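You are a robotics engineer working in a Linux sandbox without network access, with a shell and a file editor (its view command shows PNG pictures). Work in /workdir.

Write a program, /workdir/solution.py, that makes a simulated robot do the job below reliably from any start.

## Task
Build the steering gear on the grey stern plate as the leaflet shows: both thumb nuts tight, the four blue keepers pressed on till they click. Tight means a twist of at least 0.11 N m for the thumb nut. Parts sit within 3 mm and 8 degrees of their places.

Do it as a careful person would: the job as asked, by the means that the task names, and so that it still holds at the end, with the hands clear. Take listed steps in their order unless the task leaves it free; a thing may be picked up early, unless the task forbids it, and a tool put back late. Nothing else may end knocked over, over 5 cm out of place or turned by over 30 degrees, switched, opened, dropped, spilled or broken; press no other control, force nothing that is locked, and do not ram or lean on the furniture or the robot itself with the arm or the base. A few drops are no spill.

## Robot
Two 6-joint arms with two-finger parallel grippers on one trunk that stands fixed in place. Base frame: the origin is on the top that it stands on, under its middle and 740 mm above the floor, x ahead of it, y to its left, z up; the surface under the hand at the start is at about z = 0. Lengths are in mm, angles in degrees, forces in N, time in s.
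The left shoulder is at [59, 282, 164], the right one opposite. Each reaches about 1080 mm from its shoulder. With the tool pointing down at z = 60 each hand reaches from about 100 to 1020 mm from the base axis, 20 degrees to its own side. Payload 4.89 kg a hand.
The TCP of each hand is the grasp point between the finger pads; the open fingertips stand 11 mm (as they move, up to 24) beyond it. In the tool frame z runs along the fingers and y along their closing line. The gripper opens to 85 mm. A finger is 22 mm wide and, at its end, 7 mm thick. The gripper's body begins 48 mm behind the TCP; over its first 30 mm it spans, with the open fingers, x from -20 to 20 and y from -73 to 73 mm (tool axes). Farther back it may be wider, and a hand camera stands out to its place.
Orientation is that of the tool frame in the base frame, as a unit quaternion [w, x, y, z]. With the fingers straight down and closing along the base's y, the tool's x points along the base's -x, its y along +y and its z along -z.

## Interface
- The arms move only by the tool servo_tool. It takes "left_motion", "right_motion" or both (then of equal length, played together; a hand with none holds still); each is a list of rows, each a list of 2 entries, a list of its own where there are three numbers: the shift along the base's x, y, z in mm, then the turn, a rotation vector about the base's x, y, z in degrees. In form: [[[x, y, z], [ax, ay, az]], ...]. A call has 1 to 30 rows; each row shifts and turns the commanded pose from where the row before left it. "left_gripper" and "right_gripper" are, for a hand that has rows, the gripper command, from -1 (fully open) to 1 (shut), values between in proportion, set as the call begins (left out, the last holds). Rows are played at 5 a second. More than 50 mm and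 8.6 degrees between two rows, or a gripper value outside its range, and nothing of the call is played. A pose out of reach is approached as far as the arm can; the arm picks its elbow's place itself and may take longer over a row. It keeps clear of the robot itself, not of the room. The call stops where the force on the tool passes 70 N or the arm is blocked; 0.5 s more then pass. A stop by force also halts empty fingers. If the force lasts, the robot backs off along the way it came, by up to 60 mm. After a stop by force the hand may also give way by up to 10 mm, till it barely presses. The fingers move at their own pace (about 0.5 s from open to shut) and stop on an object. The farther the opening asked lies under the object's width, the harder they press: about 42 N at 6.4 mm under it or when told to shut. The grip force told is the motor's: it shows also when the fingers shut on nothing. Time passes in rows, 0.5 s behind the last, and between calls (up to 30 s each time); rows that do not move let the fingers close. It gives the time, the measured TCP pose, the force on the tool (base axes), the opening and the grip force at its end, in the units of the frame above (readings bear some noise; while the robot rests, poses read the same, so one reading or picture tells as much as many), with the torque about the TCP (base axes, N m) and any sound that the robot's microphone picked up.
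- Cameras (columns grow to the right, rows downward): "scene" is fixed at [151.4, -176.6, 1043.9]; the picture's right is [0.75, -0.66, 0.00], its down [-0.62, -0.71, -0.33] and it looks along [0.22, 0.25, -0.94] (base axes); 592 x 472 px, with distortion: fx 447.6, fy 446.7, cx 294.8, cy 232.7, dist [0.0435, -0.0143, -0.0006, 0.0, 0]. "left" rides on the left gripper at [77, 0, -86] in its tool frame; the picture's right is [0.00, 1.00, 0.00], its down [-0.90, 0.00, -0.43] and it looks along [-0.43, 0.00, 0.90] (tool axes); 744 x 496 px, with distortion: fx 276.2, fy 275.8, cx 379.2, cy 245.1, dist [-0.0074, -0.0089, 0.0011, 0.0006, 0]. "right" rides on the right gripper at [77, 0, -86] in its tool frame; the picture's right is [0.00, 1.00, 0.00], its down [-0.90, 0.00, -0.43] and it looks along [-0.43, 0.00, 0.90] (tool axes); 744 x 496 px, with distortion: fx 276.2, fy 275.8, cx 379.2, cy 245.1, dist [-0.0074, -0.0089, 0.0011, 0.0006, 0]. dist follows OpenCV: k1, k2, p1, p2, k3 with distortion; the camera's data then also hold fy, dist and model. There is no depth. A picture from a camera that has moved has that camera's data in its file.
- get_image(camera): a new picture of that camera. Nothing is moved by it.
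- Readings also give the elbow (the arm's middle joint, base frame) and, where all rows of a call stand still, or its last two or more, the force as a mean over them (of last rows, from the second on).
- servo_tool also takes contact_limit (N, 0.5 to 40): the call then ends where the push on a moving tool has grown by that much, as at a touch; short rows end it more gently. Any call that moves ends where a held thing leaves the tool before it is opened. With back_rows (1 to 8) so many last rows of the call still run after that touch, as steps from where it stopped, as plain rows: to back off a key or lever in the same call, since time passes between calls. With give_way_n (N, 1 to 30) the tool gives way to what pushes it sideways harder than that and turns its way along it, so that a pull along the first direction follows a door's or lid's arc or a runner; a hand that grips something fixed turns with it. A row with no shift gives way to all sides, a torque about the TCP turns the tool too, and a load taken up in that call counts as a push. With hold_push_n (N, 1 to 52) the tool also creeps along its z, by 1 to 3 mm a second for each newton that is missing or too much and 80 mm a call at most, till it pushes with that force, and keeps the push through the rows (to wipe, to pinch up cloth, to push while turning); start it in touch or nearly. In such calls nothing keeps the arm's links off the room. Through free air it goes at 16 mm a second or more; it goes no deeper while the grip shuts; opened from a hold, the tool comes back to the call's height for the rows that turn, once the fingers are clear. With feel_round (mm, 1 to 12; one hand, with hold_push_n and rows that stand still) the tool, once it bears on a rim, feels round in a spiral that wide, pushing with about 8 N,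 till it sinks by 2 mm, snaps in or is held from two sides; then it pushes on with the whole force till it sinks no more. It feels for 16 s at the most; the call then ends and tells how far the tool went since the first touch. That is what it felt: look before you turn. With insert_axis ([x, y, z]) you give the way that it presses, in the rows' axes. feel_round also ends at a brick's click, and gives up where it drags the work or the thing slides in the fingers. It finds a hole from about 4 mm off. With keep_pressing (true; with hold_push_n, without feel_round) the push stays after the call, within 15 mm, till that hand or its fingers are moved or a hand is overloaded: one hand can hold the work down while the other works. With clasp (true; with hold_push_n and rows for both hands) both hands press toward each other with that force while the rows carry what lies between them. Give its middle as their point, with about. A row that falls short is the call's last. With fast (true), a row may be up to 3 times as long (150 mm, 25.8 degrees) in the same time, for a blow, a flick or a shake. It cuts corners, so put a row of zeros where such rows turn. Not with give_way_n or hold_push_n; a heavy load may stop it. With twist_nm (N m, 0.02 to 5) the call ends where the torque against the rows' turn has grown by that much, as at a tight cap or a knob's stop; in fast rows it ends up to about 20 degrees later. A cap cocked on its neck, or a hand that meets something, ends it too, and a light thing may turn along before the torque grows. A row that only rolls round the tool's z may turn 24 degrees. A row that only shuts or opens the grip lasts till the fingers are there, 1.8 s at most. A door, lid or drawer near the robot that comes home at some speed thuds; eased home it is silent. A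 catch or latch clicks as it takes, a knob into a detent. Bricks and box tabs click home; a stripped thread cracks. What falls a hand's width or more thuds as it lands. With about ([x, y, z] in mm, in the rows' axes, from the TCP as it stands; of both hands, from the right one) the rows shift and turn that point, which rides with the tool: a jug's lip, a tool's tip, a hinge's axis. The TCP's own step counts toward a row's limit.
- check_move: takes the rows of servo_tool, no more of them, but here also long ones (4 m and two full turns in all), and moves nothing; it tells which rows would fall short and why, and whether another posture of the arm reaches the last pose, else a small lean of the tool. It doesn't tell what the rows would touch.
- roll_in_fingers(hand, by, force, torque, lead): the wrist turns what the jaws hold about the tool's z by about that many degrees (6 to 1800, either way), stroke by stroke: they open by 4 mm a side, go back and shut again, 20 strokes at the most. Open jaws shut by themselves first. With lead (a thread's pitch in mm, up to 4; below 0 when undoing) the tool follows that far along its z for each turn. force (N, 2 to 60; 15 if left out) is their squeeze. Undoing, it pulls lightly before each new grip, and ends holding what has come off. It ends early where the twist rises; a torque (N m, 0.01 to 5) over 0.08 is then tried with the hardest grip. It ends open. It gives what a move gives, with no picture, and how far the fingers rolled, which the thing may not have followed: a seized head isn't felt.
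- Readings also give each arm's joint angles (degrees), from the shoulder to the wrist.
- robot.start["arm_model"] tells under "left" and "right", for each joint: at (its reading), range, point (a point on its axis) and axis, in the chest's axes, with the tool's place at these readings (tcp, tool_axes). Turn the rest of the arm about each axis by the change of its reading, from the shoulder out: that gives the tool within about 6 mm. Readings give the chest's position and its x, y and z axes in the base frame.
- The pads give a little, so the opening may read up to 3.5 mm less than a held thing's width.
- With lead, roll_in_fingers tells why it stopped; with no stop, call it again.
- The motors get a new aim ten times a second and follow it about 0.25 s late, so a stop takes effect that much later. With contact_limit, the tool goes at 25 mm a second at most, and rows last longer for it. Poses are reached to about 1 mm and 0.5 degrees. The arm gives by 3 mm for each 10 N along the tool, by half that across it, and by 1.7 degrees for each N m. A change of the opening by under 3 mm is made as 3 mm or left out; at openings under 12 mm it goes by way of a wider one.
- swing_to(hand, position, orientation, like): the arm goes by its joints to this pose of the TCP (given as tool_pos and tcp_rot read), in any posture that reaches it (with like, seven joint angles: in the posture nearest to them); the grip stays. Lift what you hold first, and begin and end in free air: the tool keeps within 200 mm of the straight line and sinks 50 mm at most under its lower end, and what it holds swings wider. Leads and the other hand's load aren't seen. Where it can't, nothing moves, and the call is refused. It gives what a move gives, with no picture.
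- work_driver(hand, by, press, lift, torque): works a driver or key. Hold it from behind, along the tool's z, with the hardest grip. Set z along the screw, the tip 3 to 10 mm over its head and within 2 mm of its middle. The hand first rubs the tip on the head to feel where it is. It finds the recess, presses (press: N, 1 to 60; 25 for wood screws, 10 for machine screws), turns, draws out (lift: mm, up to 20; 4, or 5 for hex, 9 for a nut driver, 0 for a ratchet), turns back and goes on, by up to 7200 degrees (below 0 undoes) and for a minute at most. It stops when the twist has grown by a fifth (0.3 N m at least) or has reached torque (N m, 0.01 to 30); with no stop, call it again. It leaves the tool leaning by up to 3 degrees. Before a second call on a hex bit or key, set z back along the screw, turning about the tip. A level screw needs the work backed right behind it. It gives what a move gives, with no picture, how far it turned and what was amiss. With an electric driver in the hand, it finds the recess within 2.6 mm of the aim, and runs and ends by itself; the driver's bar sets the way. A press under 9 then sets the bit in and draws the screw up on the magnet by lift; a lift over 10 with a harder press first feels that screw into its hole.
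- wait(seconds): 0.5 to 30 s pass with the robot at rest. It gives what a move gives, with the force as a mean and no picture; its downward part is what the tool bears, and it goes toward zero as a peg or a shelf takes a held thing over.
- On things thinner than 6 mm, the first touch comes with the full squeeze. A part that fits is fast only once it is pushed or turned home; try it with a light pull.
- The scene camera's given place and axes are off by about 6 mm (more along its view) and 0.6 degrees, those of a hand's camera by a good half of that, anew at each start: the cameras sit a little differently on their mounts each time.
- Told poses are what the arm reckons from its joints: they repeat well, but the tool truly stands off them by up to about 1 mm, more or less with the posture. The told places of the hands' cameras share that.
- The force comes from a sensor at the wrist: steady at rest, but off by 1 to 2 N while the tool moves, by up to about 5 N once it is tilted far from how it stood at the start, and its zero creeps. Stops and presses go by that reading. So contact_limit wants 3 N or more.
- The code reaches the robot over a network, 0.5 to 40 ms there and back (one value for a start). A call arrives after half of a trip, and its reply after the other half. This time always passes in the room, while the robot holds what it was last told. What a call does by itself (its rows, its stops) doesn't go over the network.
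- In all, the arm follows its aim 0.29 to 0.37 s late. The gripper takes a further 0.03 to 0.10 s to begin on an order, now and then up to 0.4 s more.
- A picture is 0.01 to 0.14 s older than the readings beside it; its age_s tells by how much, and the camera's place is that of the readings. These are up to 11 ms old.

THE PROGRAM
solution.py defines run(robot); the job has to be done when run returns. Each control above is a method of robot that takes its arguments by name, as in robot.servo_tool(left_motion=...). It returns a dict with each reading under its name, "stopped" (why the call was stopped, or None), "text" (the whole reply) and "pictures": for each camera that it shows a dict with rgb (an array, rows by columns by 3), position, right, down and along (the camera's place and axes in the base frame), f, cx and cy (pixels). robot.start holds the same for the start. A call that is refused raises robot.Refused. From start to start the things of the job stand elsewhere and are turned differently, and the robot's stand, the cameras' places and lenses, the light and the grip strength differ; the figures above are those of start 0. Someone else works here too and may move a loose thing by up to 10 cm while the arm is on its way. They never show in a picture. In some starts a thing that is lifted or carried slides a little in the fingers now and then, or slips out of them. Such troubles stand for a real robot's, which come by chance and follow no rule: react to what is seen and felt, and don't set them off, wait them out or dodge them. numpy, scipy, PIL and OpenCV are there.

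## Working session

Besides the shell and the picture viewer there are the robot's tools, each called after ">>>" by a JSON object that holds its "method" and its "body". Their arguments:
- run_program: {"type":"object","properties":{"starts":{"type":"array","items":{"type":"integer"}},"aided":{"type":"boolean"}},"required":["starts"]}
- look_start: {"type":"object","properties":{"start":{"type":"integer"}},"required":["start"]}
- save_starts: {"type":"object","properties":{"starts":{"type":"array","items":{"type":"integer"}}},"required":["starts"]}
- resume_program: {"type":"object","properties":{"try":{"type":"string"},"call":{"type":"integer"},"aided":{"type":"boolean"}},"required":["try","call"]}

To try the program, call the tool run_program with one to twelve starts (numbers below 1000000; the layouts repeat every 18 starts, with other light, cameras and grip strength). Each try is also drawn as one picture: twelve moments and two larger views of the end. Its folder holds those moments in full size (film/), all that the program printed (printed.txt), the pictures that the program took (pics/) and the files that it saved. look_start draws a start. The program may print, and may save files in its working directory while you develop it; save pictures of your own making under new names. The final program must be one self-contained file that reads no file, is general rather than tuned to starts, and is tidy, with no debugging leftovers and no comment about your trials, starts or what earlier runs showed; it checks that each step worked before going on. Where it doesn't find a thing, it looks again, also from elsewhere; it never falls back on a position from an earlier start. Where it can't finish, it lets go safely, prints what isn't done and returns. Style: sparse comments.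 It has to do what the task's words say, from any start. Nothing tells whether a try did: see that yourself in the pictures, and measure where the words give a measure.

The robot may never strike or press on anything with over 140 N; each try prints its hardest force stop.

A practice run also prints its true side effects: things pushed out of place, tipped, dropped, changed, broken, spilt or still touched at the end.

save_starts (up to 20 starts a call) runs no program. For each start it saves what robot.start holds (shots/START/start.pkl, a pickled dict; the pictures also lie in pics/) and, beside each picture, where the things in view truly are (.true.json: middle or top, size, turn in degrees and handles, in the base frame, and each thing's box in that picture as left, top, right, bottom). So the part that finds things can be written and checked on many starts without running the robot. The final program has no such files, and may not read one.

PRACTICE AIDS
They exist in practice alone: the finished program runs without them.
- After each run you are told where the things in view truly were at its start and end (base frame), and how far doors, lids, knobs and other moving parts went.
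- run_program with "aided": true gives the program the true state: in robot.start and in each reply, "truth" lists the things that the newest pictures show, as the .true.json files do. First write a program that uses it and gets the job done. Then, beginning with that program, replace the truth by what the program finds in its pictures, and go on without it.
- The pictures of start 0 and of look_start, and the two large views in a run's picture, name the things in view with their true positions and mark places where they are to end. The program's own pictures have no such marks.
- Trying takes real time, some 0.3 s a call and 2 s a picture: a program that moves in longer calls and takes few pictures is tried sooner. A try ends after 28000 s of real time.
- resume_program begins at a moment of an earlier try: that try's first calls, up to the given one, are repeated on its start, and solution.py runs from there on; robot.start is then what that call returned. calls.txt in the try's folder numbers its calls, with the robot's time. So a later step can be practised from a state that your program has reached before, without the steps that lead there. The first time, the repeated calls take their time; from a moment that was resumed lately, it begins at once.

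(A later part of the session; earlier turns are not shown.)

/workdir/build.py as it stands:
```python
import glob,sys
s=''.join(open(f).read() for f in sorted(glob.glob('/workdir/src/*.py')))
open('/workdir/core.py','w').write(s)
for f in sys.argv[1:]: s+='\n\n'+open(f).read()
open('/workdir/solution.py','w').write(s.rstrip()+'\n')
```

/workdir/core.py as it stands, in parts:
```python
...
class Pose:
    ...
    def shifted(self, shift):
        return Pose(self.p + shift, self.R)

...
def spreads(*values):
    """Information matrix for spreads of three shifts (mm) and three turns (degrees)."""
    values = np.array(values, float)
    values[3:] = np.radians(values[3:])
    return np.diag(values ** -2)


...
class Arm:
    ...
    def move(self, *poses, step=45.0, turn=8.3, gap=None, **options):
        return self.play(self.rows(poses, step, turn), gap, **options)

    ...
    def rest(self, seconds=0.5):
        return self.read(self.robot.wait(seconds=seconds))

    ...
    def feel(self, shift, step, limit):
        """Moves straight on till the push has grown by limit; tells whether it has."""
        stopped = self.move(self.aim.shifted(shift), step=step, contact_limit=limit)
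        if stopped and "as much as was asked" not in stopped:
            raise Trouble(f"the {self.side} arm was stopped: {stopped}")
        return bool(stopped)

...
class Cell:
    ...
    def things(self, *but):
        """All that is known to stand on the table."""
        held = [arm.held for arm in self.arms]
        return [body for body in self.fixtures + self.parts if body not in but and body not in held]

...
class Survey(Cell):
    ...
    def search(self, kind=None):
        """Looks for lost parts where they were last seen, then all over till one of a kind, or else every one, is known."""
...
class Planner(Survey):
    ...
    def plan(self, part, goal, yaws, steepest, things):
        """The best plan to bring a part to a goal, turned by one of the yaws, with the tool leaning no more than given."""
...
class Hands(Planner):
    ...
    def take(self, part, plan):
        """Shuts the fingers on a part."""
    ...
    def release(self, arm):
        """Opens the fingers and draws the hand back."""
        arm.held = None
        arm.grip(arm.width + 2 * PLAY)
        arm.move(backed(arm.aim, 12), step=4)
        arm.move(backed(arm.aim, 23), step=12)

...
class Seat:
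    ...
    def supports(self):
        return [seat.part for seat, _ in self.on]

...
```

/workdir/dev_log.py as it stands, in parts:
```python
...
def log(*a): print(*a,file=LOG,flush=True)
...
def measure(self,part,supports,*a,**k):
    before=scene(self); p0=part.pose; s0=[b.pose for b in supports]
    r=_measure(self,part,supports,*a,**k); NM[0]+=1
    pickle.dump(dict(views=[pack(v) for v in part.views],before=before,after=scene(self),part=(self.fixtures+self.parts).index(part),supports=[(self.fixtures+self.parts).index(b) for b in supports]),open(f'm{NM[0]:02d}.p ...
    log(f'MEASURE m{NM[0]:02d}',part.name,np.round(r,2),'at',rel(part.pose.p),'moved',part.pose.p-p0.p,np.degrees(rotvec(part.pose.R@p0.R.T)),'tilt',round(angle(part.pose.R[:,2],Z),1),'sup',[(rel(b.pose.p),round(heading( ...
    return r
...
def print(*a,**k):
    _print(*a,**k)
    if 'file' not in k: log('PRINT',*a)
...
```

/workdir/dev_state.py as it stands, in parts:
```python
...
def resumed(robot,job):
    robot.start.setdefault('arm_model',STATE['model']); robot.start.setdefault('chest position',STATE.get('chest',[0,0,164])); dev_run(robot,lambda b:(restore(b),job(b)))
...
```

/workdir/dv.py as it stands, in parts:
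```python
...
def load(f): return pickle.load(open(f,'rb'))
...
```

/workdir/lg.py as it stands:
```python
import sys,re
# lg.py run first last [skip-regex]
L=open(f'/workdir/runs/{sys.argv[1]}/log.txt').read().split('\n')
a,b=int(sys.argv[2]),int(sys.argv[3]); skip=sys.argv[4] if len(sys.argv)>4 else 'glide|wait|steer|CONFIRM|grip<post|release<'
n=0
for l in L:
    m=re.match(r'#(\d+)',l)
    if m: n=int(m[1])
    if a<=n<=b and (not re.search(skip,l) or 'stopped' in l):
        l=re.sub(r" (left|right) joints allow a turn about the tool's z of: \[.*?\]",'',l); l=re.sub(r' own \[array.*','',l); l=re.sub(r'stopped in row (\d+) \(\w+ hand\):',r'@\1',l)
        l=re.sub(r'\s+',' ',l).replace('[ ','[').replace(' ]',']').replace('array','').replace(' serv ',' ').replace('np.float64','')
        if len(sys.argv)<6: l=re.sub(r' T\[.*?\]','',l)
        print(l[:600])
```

View /workdir/v/a.png

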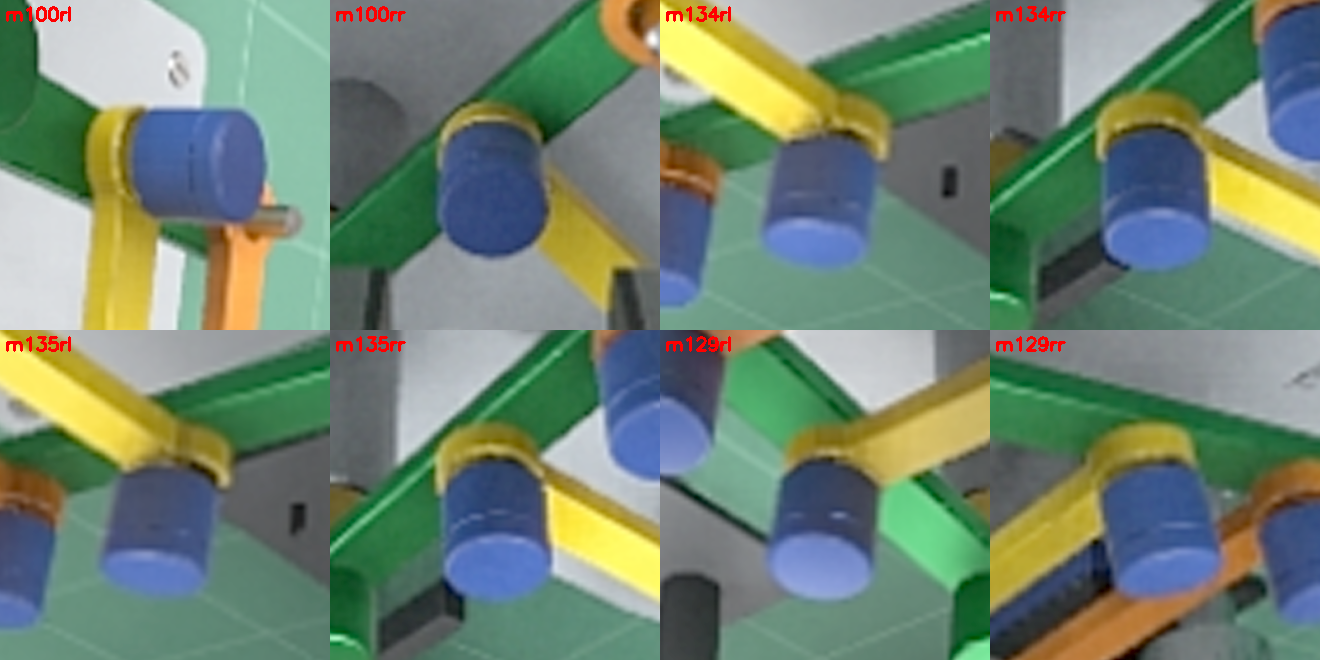

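```bash
cd /workdir && python3 - <<'E'
import json,glob
f=sorted(glob.glob('shots/17/pics/*.true.json'))[0]
d=json.load(open(f)); print(d.keys())
for t in d['things']:
    if 'keeper' in t['name'] or 'green' in t['name']: print(t)
E
cat mkstate.py dev_state.py | cut -c1-300 | head -40; sed -n 1320,1335p runs/025_start17/calls.txt | cut -c1-250; cat dev3.py | head -30
```

```text
dict_keys(['time_s', 'things'])
{'name': 'green tiller', 'centre': [412.0, 110.0, 11.0], 'size': [16.0, 85.0, 51.0], 'yaw': -180.0, 'tilt': 81, 'foot_top_z': [-6.0, 29.0], 'box': [295, 23, 357, 109]}
{'name': 'link keeper', 'centre': [621.0, 267.0, 7.0], 'size': [14.0, 14.0, 13.0], 'yaw': -104.0, 'tilt': 0, 'foot_top_z': [0.0, 13.0], 'box': [443, 223, 453, 235]}
{'name': 'link keeper', 'centre': [443.0, 109.0, 7.0], 'size': [14.0, 14.0, 13.0], 'yaw': -51.0, 'tilt': 0, 'foot_top_z': [0.0, 13.0], 'box': [330, 92, 342, 105]}
{'name': 'link keeper', 'centre': [444.0, -246.0, 7.0], 'size': [14.0, 14.0, 13.0], 'yaw': 36.0, 'tilt': 0, 'foot_top_z': [0.0, 13.0], 'box': [53, 98, 74, 112]}
{'name': 'link keeper', 'centre': [495.0, -107.0, 7.0], 'size': [14.0, 14.0, 13.0], 'yaw': 28.0, 'tilt': 0, 'foot_top_z': [0.0, 13.0], 'box': [170, 137, 187, 149]}
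# mkstate.py run call -> dev_state.py (embedded state for resume_program at that call)
import sys,pickle
S=pickle.load(open(f'/workdir/runs/{sys.argv[1]}/s{int(sys.argv[2]):04d}.pkl','rb'))
open('/workdir/dev_state.py','w').write('STATE='+repr(S)+'''
def restore(b):
    sh=dict(SHAPES,plate=PLATE,stands=STANDS,rack=RACK,leaflet=LEAFLET,trunk=TRUNK)
    bodies=[Body(sh[n],Pose(p,R),n) for n,p,R in STATE['scene']]
    b.fixtures=[x for x in bodies if x.name not in SHAPES]; b.parts=[x for x in bodies if x.name in SHAPES]
    b.plate=[x for x in bodies if x.name=='plate'][0]; frame=b.plate.pose; b.last_seen=[np.array(p) for p in STATE['last']]
    b.zones+=[block(*box,frame) for box in SURROUNDS]; b.floor=ABOVE_ALL
    for arm in b.arms:
        e,bias,grey=STATE['mounts'][arm.side]; arm.mount.error[:]=e; arm.mount.bias[:]=bias; arm.mount.grey=np.array(grey,np.float32); arm.rest(); arm.aim=arm.at
    for seat,(i,fast) in zip(b.seats,STATE['seats']):
        if i is not None: seat.part,seat.fast=bodies[i],fast; b.fitted.append(seat.part)
def resumed(robot,job):
    robot.start.setdefault('arm_model',STATE['model']); robot.start.setdefault('chest position',STATE.get('chest',[0,0,164])); dev_run(robot,lambda b:(restore(b),job(b)))
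def run(robot): resumed(robot,lambda b:b.work())
''')
STATE={'scene': [('trunk', [0.0, 0.0, 0.0], [[1.0, 0.0, 0.0], [0.0, 1.0, 0.0], [0.0, 0.0, 1.0]]), ('plate', [370.8117354711936, 68.11536484027934, 0.11629184033229589], [[0.999996440995726, -0.0013005631686424685, -0.002329491645206827], [0.0013070879961076503, 0.9999952211632509, 0.0028016373125683
def restore(b):
    sh=dict(SHAPES,plate=PLATE,stands=STANDS,rack=RACK,leaflet=LEAFLET,trunk=TRUNK)
    bodies=[Body(sh[n],Pose(p,R),n) for n,p,R in STATE['scene']]
    b.fixtures=[x for x in bodies if x.name not in SHAPES]; b.parts=[x for x in bodies if x.name in SHAPES]
    b.plate=[x for x in bodies if x.name=='plate'][0]; frame=b.plate.pose; b.last_seen=[np.array(p) for p in STATE['last']]
    b.zones+=[block(*box,frame) for box in SURROUNDS]; b.floor=ABOVE_ALL
    for arm in b.arms:
        e,bias,grey=STATE['mounts'][arm.side]; arm.mount.error[:]=e; arm.mount.bias[:]=bias; arm.mount.grey=np.array(grey,np.float32); arm.rest(); arm.aim=arm.at
    for seat,(i,fast) in zip(b.seats,STATE['seats']):
        if i is not None: seat.part,seat.fast=bodies[i],fast; b.fitted.append(seat.part)
def resumed(robot,job):
    robot.start.setdefault('arm_model',STATE['model']); robot.start.setdefault('chest position',STATE.get('chest',[0,0,164])); dev_run(robot,lambda b:(restore(b),job(b)))
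def run(robot): resumed(robot,lambda b:b.work())
1320 1960.6 s wait
1321 1960.6 s get_image
1322 1962.9 s servo_tool
1323 1964.6 s servo_tool
1324 1966.8 s servo_tool
1325 1969.4 s servo_tool
1326 1970.2 s servo_tool
1327 1971.3 s servo_tool
1328 1972.6 s servo_tool
1329 1973.6 s servo_tool
1330 1974.6 s wait
1331 1974.6 s get_image
1332 1975.7 s wait
1333 1975.7 s get_image
1334 1977.6 s servo_tool
1335 1977.8 s check_move
_grasps=grasps; WANT=[None]
def grasps(kind):
    t=_grasps(kind)
    return t if WANT[0] is None else [g for g in t if abs(g[0][:,1]@WANT[0])>0.95 and g[1]==16]
def trial(b,shift,closing,down,look=True):
    seat=next(s for s in b.seats if s.kind=='green tiller')
    part,(below,point)=seat.part,seat.on[0]
    goal=(below.pose(b.plate.pose)@Pose(point)).shifted(seat.at)
    b.costs={}; WANT[0]=closing
    plan=b.plan(part,goal,(0,),12,b.things(part))
    if not plan: log('TRIAL noplan',closing); return
    arm=plan.arm; b.take(part,plan)
    goal=goal.shifted(goal.R[:,0]*shift)
    turn=rotvec(goal.R@part.pose.R.T)
    poses=[part.pose.turned(spin(turn*share)).shifted((goal.p+Z-part.pose.p)*share) for share in (0.25,0.5,0.75,1)]
    arm.move(*[pose@arm.grasp.inv() for pose in poses],turn=2); arm.rest(); f1=arm.force
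    arm.feel(-Z*3,0.7,down); arm.rest(); f2=arm.force
    arm.move(arm.at)
    b.release(arm)
    if look:
        b.review()
        log('TRIAL',shift,closing,down,arm.side,f1,f2,'->',rel(part.pose.p),round(angle(part.pose.R[:,2],Z),1),'keeper',rel(b.seats[-2].part.pose.p))
    else: b.measure(part,[],spreads(1,1,1,3,3,3),5)
def job(b):
    b.review()
    for shift,closing,down in [(1.8,X,4),(1.8,Y,4),(1.2,X,4),(2.4,Y,4),(2.4,X,4),(1.2,Y,4)]:
        trial(b,shift,closing,down)
        if closing is X and shift>1.5:
            for _ in range(3): b.arms[0].rest(30)
            b.review(); part=b.seats[6].part; log('TRIAL later',rel(part.pose.p),round(angle(part.pose.R[:,2],Z),1))
```

```bash
cd /workdir && python3 mkstate.py 025_start17 1333 && cat > dev4.py <<'E'
def truth(b,tag):
    rep=b.arms[1].robot.get_image(camera='right'); t=rep['truth']; t=t['things'] if isinstance(t,dict) else t
    log('TRUE',tag,[(x['name'][:8],x['centre'],x['tilt'],x['foot_top_z'],{k:v for k,v in x.items() if k not in('name','centre','tilt','foot_top_z','size','yaw','box')}) for x in t if re.search('keeper|green|tie',x['name']) and x['centre'][2]>40])
def job(b):
    seat=[s for s in b.seats if s.kind=='keeper'][1]; k=seat.part; green=seat.supports()[0]
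    b.costs={}; plan=b.plan(k,k.pose,(0,),12,b.things(k)); arm=plan.arm
    b.take(k,plan); truth(b,'gripped')
    for i in range(8):
        arm.move(arm.aim.shifted(Z*1.5),step=0.8); arm.rest(); truth(b,f'up{i}')
        if arm.force[2]<-8: break
    b.measure(k,[green],spreads(1,1,1,3,3,3),5)
    arm.feel(-Z*14,0.7,3); arm.rest(); truth(b,'down')
    b.release(arm); truth(b,'released')
    b.measure(k,[green],spreads(1,1,2,3,3,3),5)
def run(robot): resumed(robot,job)
E
python3 build.py dev_log.py dev_state.py dev4.py
```

```text
(no output)
```

>>> {"method": "resume_program", "body": {"try": "025_start17", "call": 1333, "aided": true}}

```text
start 17: the program ran to its end; ended at 2036 s after 62 calls; force stops 0; side effects: none; picture: runs/026_start17/film.png
truly, at the start (base frame, mm): steering servo middle [306.0, -350.0, 32.0], turned -8.0 degrees; rudder bush middle [198.0, 39.0, 14.0], turned 99.0 degrees; rudder bush middle [201.0, -15.0, 14.0], turned -94.0 degrees; red tiller middle [202.0, 242.0, 7.0], turned 66.0 degrees; green tiller middle [412.0, 110.0, 11.0], turned -180.0 degrees; servo horn middle [519.0, -306.0, 10.0], turned -119.0 degrees; tie bar middle [503.0, 40.0, 14.0], turned -87.0 degrees; drag link middle [455.0, 20.0, 15.0], turned -90.0 degrees; thumb nut middle [219.0, 87.0, 11.0], turned 129.0 degrees; thumb nut middle [170.0, 147.0, 11.0], turned 5.0 degrees; link keeper middle [621.0, 267.0, 7.0], turned -104.0 degrees; link keeper middle [443.0, 109.0, 7.0], turned -51.0 degrees; link keeper middle [444.0, -246.0, 7.0], turned 36.0 degrees; link keeper middle [495.0, -107.0, 7.0], turned 28.0 degrees; leaflet middle [645.0, 11.0, 133.0], turned -93.0 degrees; fore deck middle [535.0, 391.0, 9.0], turned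 -90.0 degrees
truly, at the end (base frame, mm): steering servo middle [270.0, 60.0, 45.0], turned -90.0 degrees; rudder bush middle [370.0, -30.0, 51.0], turned 141.0 degrees; rudder bush middle [370.0, 70.0, 50.0], turned -67.0 degrees; red tiller middle [350.0, 71.0, 57.0], turned -92.0 degrees; green tiller middle [334.0, -29.0, 55.0], turned -91.0 degrees; servo horn middle [285.0, 47.0, 73.0], turned -86.0 degrees; tie bar middle [328.0, 21.0, 70.0], turned -91.0 degrees; drag link middle [299.0, 10.0, 69.0], turned -92.0 degrees; thumb nut middle [270.0, 19.0, 63.0], turned 19.0 degrees; thumb nut middle [270.0, 101.0, 63.0], turned -38.0 degrees; link keeper middle [621.0, 267.0, 7.0], turned -104.0 degrees; link keeper middle [330.0, 71.0, 82.0], turned -105.0 degrees; link keeper middle [326.0, -29.0, 79.0], turned 97.0 degrees; link keeper middle [495.0, -107.0, 7.0], turned 28.0 degrees; leaflet middle [645.0, 11.0, 133.0], turned -93.0 degrees; wheelhouse roof middle [280.0, 340.0, 12.0], turned -90.0 degrees
Not done: a keeper isn't fitted; a keeper isn't fitted; a keeper isn't fast; a keeper isn't fast; the linkage isn't centred
calls 62 time 2036.0 cpu 6
```

```bash
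cd /workdir; python3 lg.py 026_start17 10 100 'CONFIRM|follow' x | cut -c1-330
```

```text
#11 1994s l glide<take p[-40.44 -51.44 131.73] F[-0.9 -0.8 1.4] T[0.1 -0.14 0.01] g22.4/0.1 
#12 1995s l wait take<job p[-40.34 -51.44 131.93] F[-0.8 -0.6 1.2] T[0.08 -0.12 0.01] g22.4/0.1 
#14 1996s l glide<take p[-40.27 -51.72 125.42] F[-0.9 -0.7 1.3] T[0.09 -0.13 0.01] g22.4/0.0 
#15 1997s l feel<take p[-41.78 -50.06 103.44] F[-0.7 -0.9 0.9] T[0.12 -0.12 0.01] g22.4/0.0 
#16 1999s l feel<take p[-41.8 -50.05 99.14] F[-1.3 -0.8 0.9] T[0.11 -0.21 -0.01] g22.4/0.1 
#17 2000s l grip<take p[-41.9 -50.05 99.34] F[-1.6 -0.6 1.6] T[0.1 -0.18 0.] g13.5/31.8 
TRUE gripped [('green ti', [335.0, -29.0, 55.0], 6, [25.0, 85.0], {}), ('tie bar', [328.0, 22.0, 70.0], 2, [66.0, 74.0], {}), ('link kee', [330.0, 71.0, 82.0], 1, [75.0, 88.0], {}), ('link kee', [326.0, -28.0, 79.0], 6, [72.0, 86.0], {})]
#19 2001s l job<<lambda> p[-41.9 -50.06 100.24] F[-1.1 -0.8 0.3] T[0.11 -0.17 0.] g13.5/32.0 
#20 2002s l wait job<<lambda> p[-41.9 -50.16 100.24] F[-1. -1. 0.2] T[0.14 -0.16 0.] g13.5/31.7 
TRUE up0 [('green ti', [334.0, -29.0, 56.0], 6, [26.0, 85.0], {}), ('tie bar', [328.0, 22.0, 70.0], 2, [67.0, 74.0], {}), ('link kee', [330.0, 71.0, 82.0], 1, [75.0, 88.0], {}), ('link kee', [326.0, -28.0, 80.0], 6, [73.0, 87.0], {})]
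#22 2003s l job<<lambda> p[-41.99 -50.36 101.84] F[-1.2 -0.8 0.] T[0.12 -0.16 -0.01] g13.5/31.6 
#23 2004s l wait job<<lambda> p[-41.99 -50.26 101.84] F[-1.2 -0.9 0.2] T[0.13 -0.14 -0.01] g13.5/31.3 
TRUE up1 [('green ti', [334.0, -29.0, 57.0], 6, [28.0, 87.0], {}), ('tie bar', [328.0, 22.0, 71.0], 2, [68.0, 74.0], {}), ('link kee', [330.0, 71.0, 82.0], 1, [75.0, 88.0], {}), ('link kee', [326.0, -28.0, 81.0], 6, [74.0, 89.0], {})]
#25 2005s l job<<lambda> p[-41.98 -50.06 103.24] F[-1.2 -0.6 0.2] T[0.09 -0.14 -0.01] g13.5/32.3 
#26 2006s l wait job<<lambda> p[-41.98 -50.06 103.24] F[-1. -0.7 0.4] T[0.11 -0.11 -0.01] g13.5/32.2 
TRUE up2 [('green ti', [334.0, -29.0, 59.0], 6, [29.0, 88.0], {}), ('tie bar', [328.0, 22.0, 72.0], 3, [68.0, 75.0], {}), ('link kee', [330.0, 71.0, 82.0], 1, [75.0, 88.0], {}), ('link kee', [326.0, -28.0, 83.0], 6, [75.0, 90.0], {})]
#28 2007s l job<<lambda> p[-42.07 -49.97 104.94] F[-1.1 -0.5 -0.5] T[0.08 -0.1 0.01] g13.5/31.7 
#29 2008s l wait job<<lambda> p[-42.07 -49.97 104.94] F[-1. -0.6 -0.2] T[0.09 -0.09 0.] g13.5/31.4 
TRUE up3 [('green ti', [334.0, -29.0, 61.0], 6, [31.0, 90.0], {}), ('tie bar', [328.0, 22.0, 73.0], 5, [68.0, 77.0], {}), ('link kee', [330.0, 71.0, 82.0], 1, [75.0, 88.0], {}), ('link kee', [326.0, -28.0, 85.0], 6, [77.0, 92.0], {})]
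#31 2009s l job<<lambda> p[-42.17 -50.07 106.14] F[-0.9 -0.4 -0.2] T[0.07 -0.09 -0.01] g13.5/31.7 
#32 2010s l wait job<<lambda> p[-42.17 -50.07 106.14] F[-1. -0.4 -0.1] T[0.07 -0.11 -0.01] g13.5/31.9 
TRUE up4 [('green ti', [334.0, -29.0, 62.0], 6, [32.0, 91.0], {}), ('tie bar', [328.0, 22.0, 73.0], 5, [68.0, 79.0], {}), ('link kee', [330.0, 71.0, 82.0], 1, [75.0, 88.0], {}), ('link kee', [326.0, -28.0, 86.0], 6, [79.0, 93.0], {})]
#34 2012s l job<<lambda> p[-42.16 -50.18 107.64] F[-1.4 -0.3 -0.2] T[0.05 -0.16 -0.01] g13.5/31.5 
#35 2012s l wait job<<lambda> p[-42.16 -50.18 107.64] F[-1.2 -0.3 0.1] T[0.04 -0.12 -0.02] g13.5/32.2 
TRUE up5 [('green ti', [334.0, -29.0, 63.0], 6, [34.0, 93.0], {}), ('tie bar', [328.0, 22.0, 74.0], 6, [68.0, 80.0], {}), ('link kee', [330.0, 71.0, 82.0], 1, [75.0, 88.0], {}), ('link kee', [326.0, -28.0, 87.0], 6, [80.0, 95.0], {})]
#37 2014s l job<<lambda> p[-42.15 -49.98 109.84] F[-0.9 -0.5 -0.2] T[0.09 -0.08 -0.02] g13.5/32.1 
#38 2015s l wait job<<lambda> p[-42.15 -49.98 109.84] F[-1. -0.5 -0.4] T[0.09 -0.09 -0.01] g13.5/32.2 
TRUE up6 [('green ti', [334.0, -29.0, 65.0], 6, [36.0, 95.0], {}), ('tie bar', [328.0, 22.0, 75.0], 6, [68.0, 82.0], {}), ('link kee', [330.0, 71.0, 82.0], 1, [75.0, 88.0], {}), ('link kee', [326.0, -28.0, 89.0], 6, [82.0, 97.0], {})]
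#40 2016s l job<<lambda> p[-42.04 -50.99 111.04] F[-1.5 -0.5 -0.5] T[0.15 -0.11 -0.01] g13.5/31.8 
#41 2017s l wait job<<lambda> p[-42.14 -50.69 110.94] F[-1.4 -0.6 -0.2] T[0.11 -0.11 -0.02] g13.5/31.5 
TRUE up7 [('green ti', [334.0, -29.0, 66.0], 5, [37.0, 96.0], {}), ('tie bar', [328.0, 21.0, 76.0], 6, [68.0, 84.0], {}), ('link kee', [330.0, 71.0, 82.0], 1, [75.0, 88.0], {}), ('link kee', [326.0, -29.0, 90.0], 6, [83.0, 98.0], {})]
#43 2018s l wait measure<measure p[-42.14 -50.68 110.84] F[-1.2 -0.4 0.] T[0.08 -0.08 0.] g13.5/31.8 
#45 2019s r wait measure<measure p[-126.81 -115.53 420.1] F[-0.8 0. -0.8] T[0.02 -0.16 -0.05] g22.7/0.1 
MEASURE m03 keeper 0.92 at [-43.25 -48.5 83.08] moved [-0.2 1.45 -0.57] [-0.7 2.28 -0.08] tilt 3.3 sup [(([-0.66, -52.6 , 63.3]), (-3.1))]
#47 2024s l feel<job p[-41.9 -50.75 99.24] F[-0.7 -0.6 2.] T[0.07 -0.19 -0.01] g13.5/31.6 @20 TOUCH
#48 2025s l wait job<<lambda> p[-41.9 -50.75 99.24] F[-0.5 -0.7 1.8] T[0.08 -0.17 0.01] g13.5/31.6 
TRUE down [('green ti', [334.0, -29.0, 55.0], 6, [25.0, 85.0], {}), ('tie bar', [328.0, 21.0, 70.0], 2, [66.0, 74.0], {}), ('link kee', [330.0, 71.0, 82.0], 1, [75.0, 88.0], {}), ('link kee', [326.0, -29.0, 79.0], 6, [72.0, 86.0], {})]
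#50 2026s l grip<release p[-41.9 -50.75 99.24] F[-0.9 -0.6 1.2] T[0.07 -0.14 -0.01] g23.2/0.1 
#51 2027s l release<job p[-40.94 -50.28 110.83] F[-1. -1. 0.3] T[0.13 -0.15 0.01] g23.5/0.1 
#52 2028s l release<job p[-39.53 -51.25 134.52] F[-0.9 -0.5 0.2] T[0.07 -0.13 0.] g23.5/0.0 
TRUE released [('green ti', [334.0, -29.0, 55.0], 6, [25.0, 85.0], {}), ('tie bar', [328.0, 21.0, 70.0], 2, [66.0, 74.0], {}), ('link kee', [330.0, 71.0, 82.0], 1, [75.0, 88.0], {}), ('link kee', [326.0, -29.0, 79.0], 6, [72.0, 86.0], {})]
#54 2029s l wait measure<measure p[-39.53 -51.55 134.22] F[-0.9 -0.7 0.5] T[0.09 -0.13 0.] g23.5/0.1 
#56 2030s r wait measure<measure p[-126.81 -115.53 420.1] F[-1.1 0.4 -1.2] T[-0.01 -0.23 -0.08] g22.7/0.0 
MEASURE m04 keeper 0.94 at [-42.83 -49.02 71.92] moved [0.12 -0.44 0.45] [0.12 -1.79 0.03] tilt 5.2 sup [(([-1.9 , -50.19, 64.81]), (-1.1))]
#58 2031s l wait withdraw<recover p[-39.53 -51.55 134.22] F[-1. -0.5 0.2] T[0.08 -0.14 0.] g23.5/0.0 
#59 2033s l withdraw<recover p[-37.08 -52.83 164.11] F[-1.2 -0.1 0.2] T[0.01 -0.18 0.] g23.5/0.1 
#60 2034s l withdraw<recover p[-37.08 -52.83 164.01] F[-1.2 -0.1 0.2] T[0.02 -0.18 -0.01] g23.5/0.2 
#61 2035s r wait withdraw<recover p[-126.81 -115.53 420.1] F[-0.8 0.5 -0.6] T[-0.06 -0.16 -0.08] g22.7/0.1 
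#62 2036s r withdraw<recover p[-126.81 -115.53 420.1] F[-0.9 0.4 -0.8] T[-0.03 -0.17 -0.06] g22.7/0.0 
PRINT Not done: a keeper isn't fitted; a keeper isn't fitted; a keeper isn't fast; a keeper isn't fast; the linkage isn't centred
```

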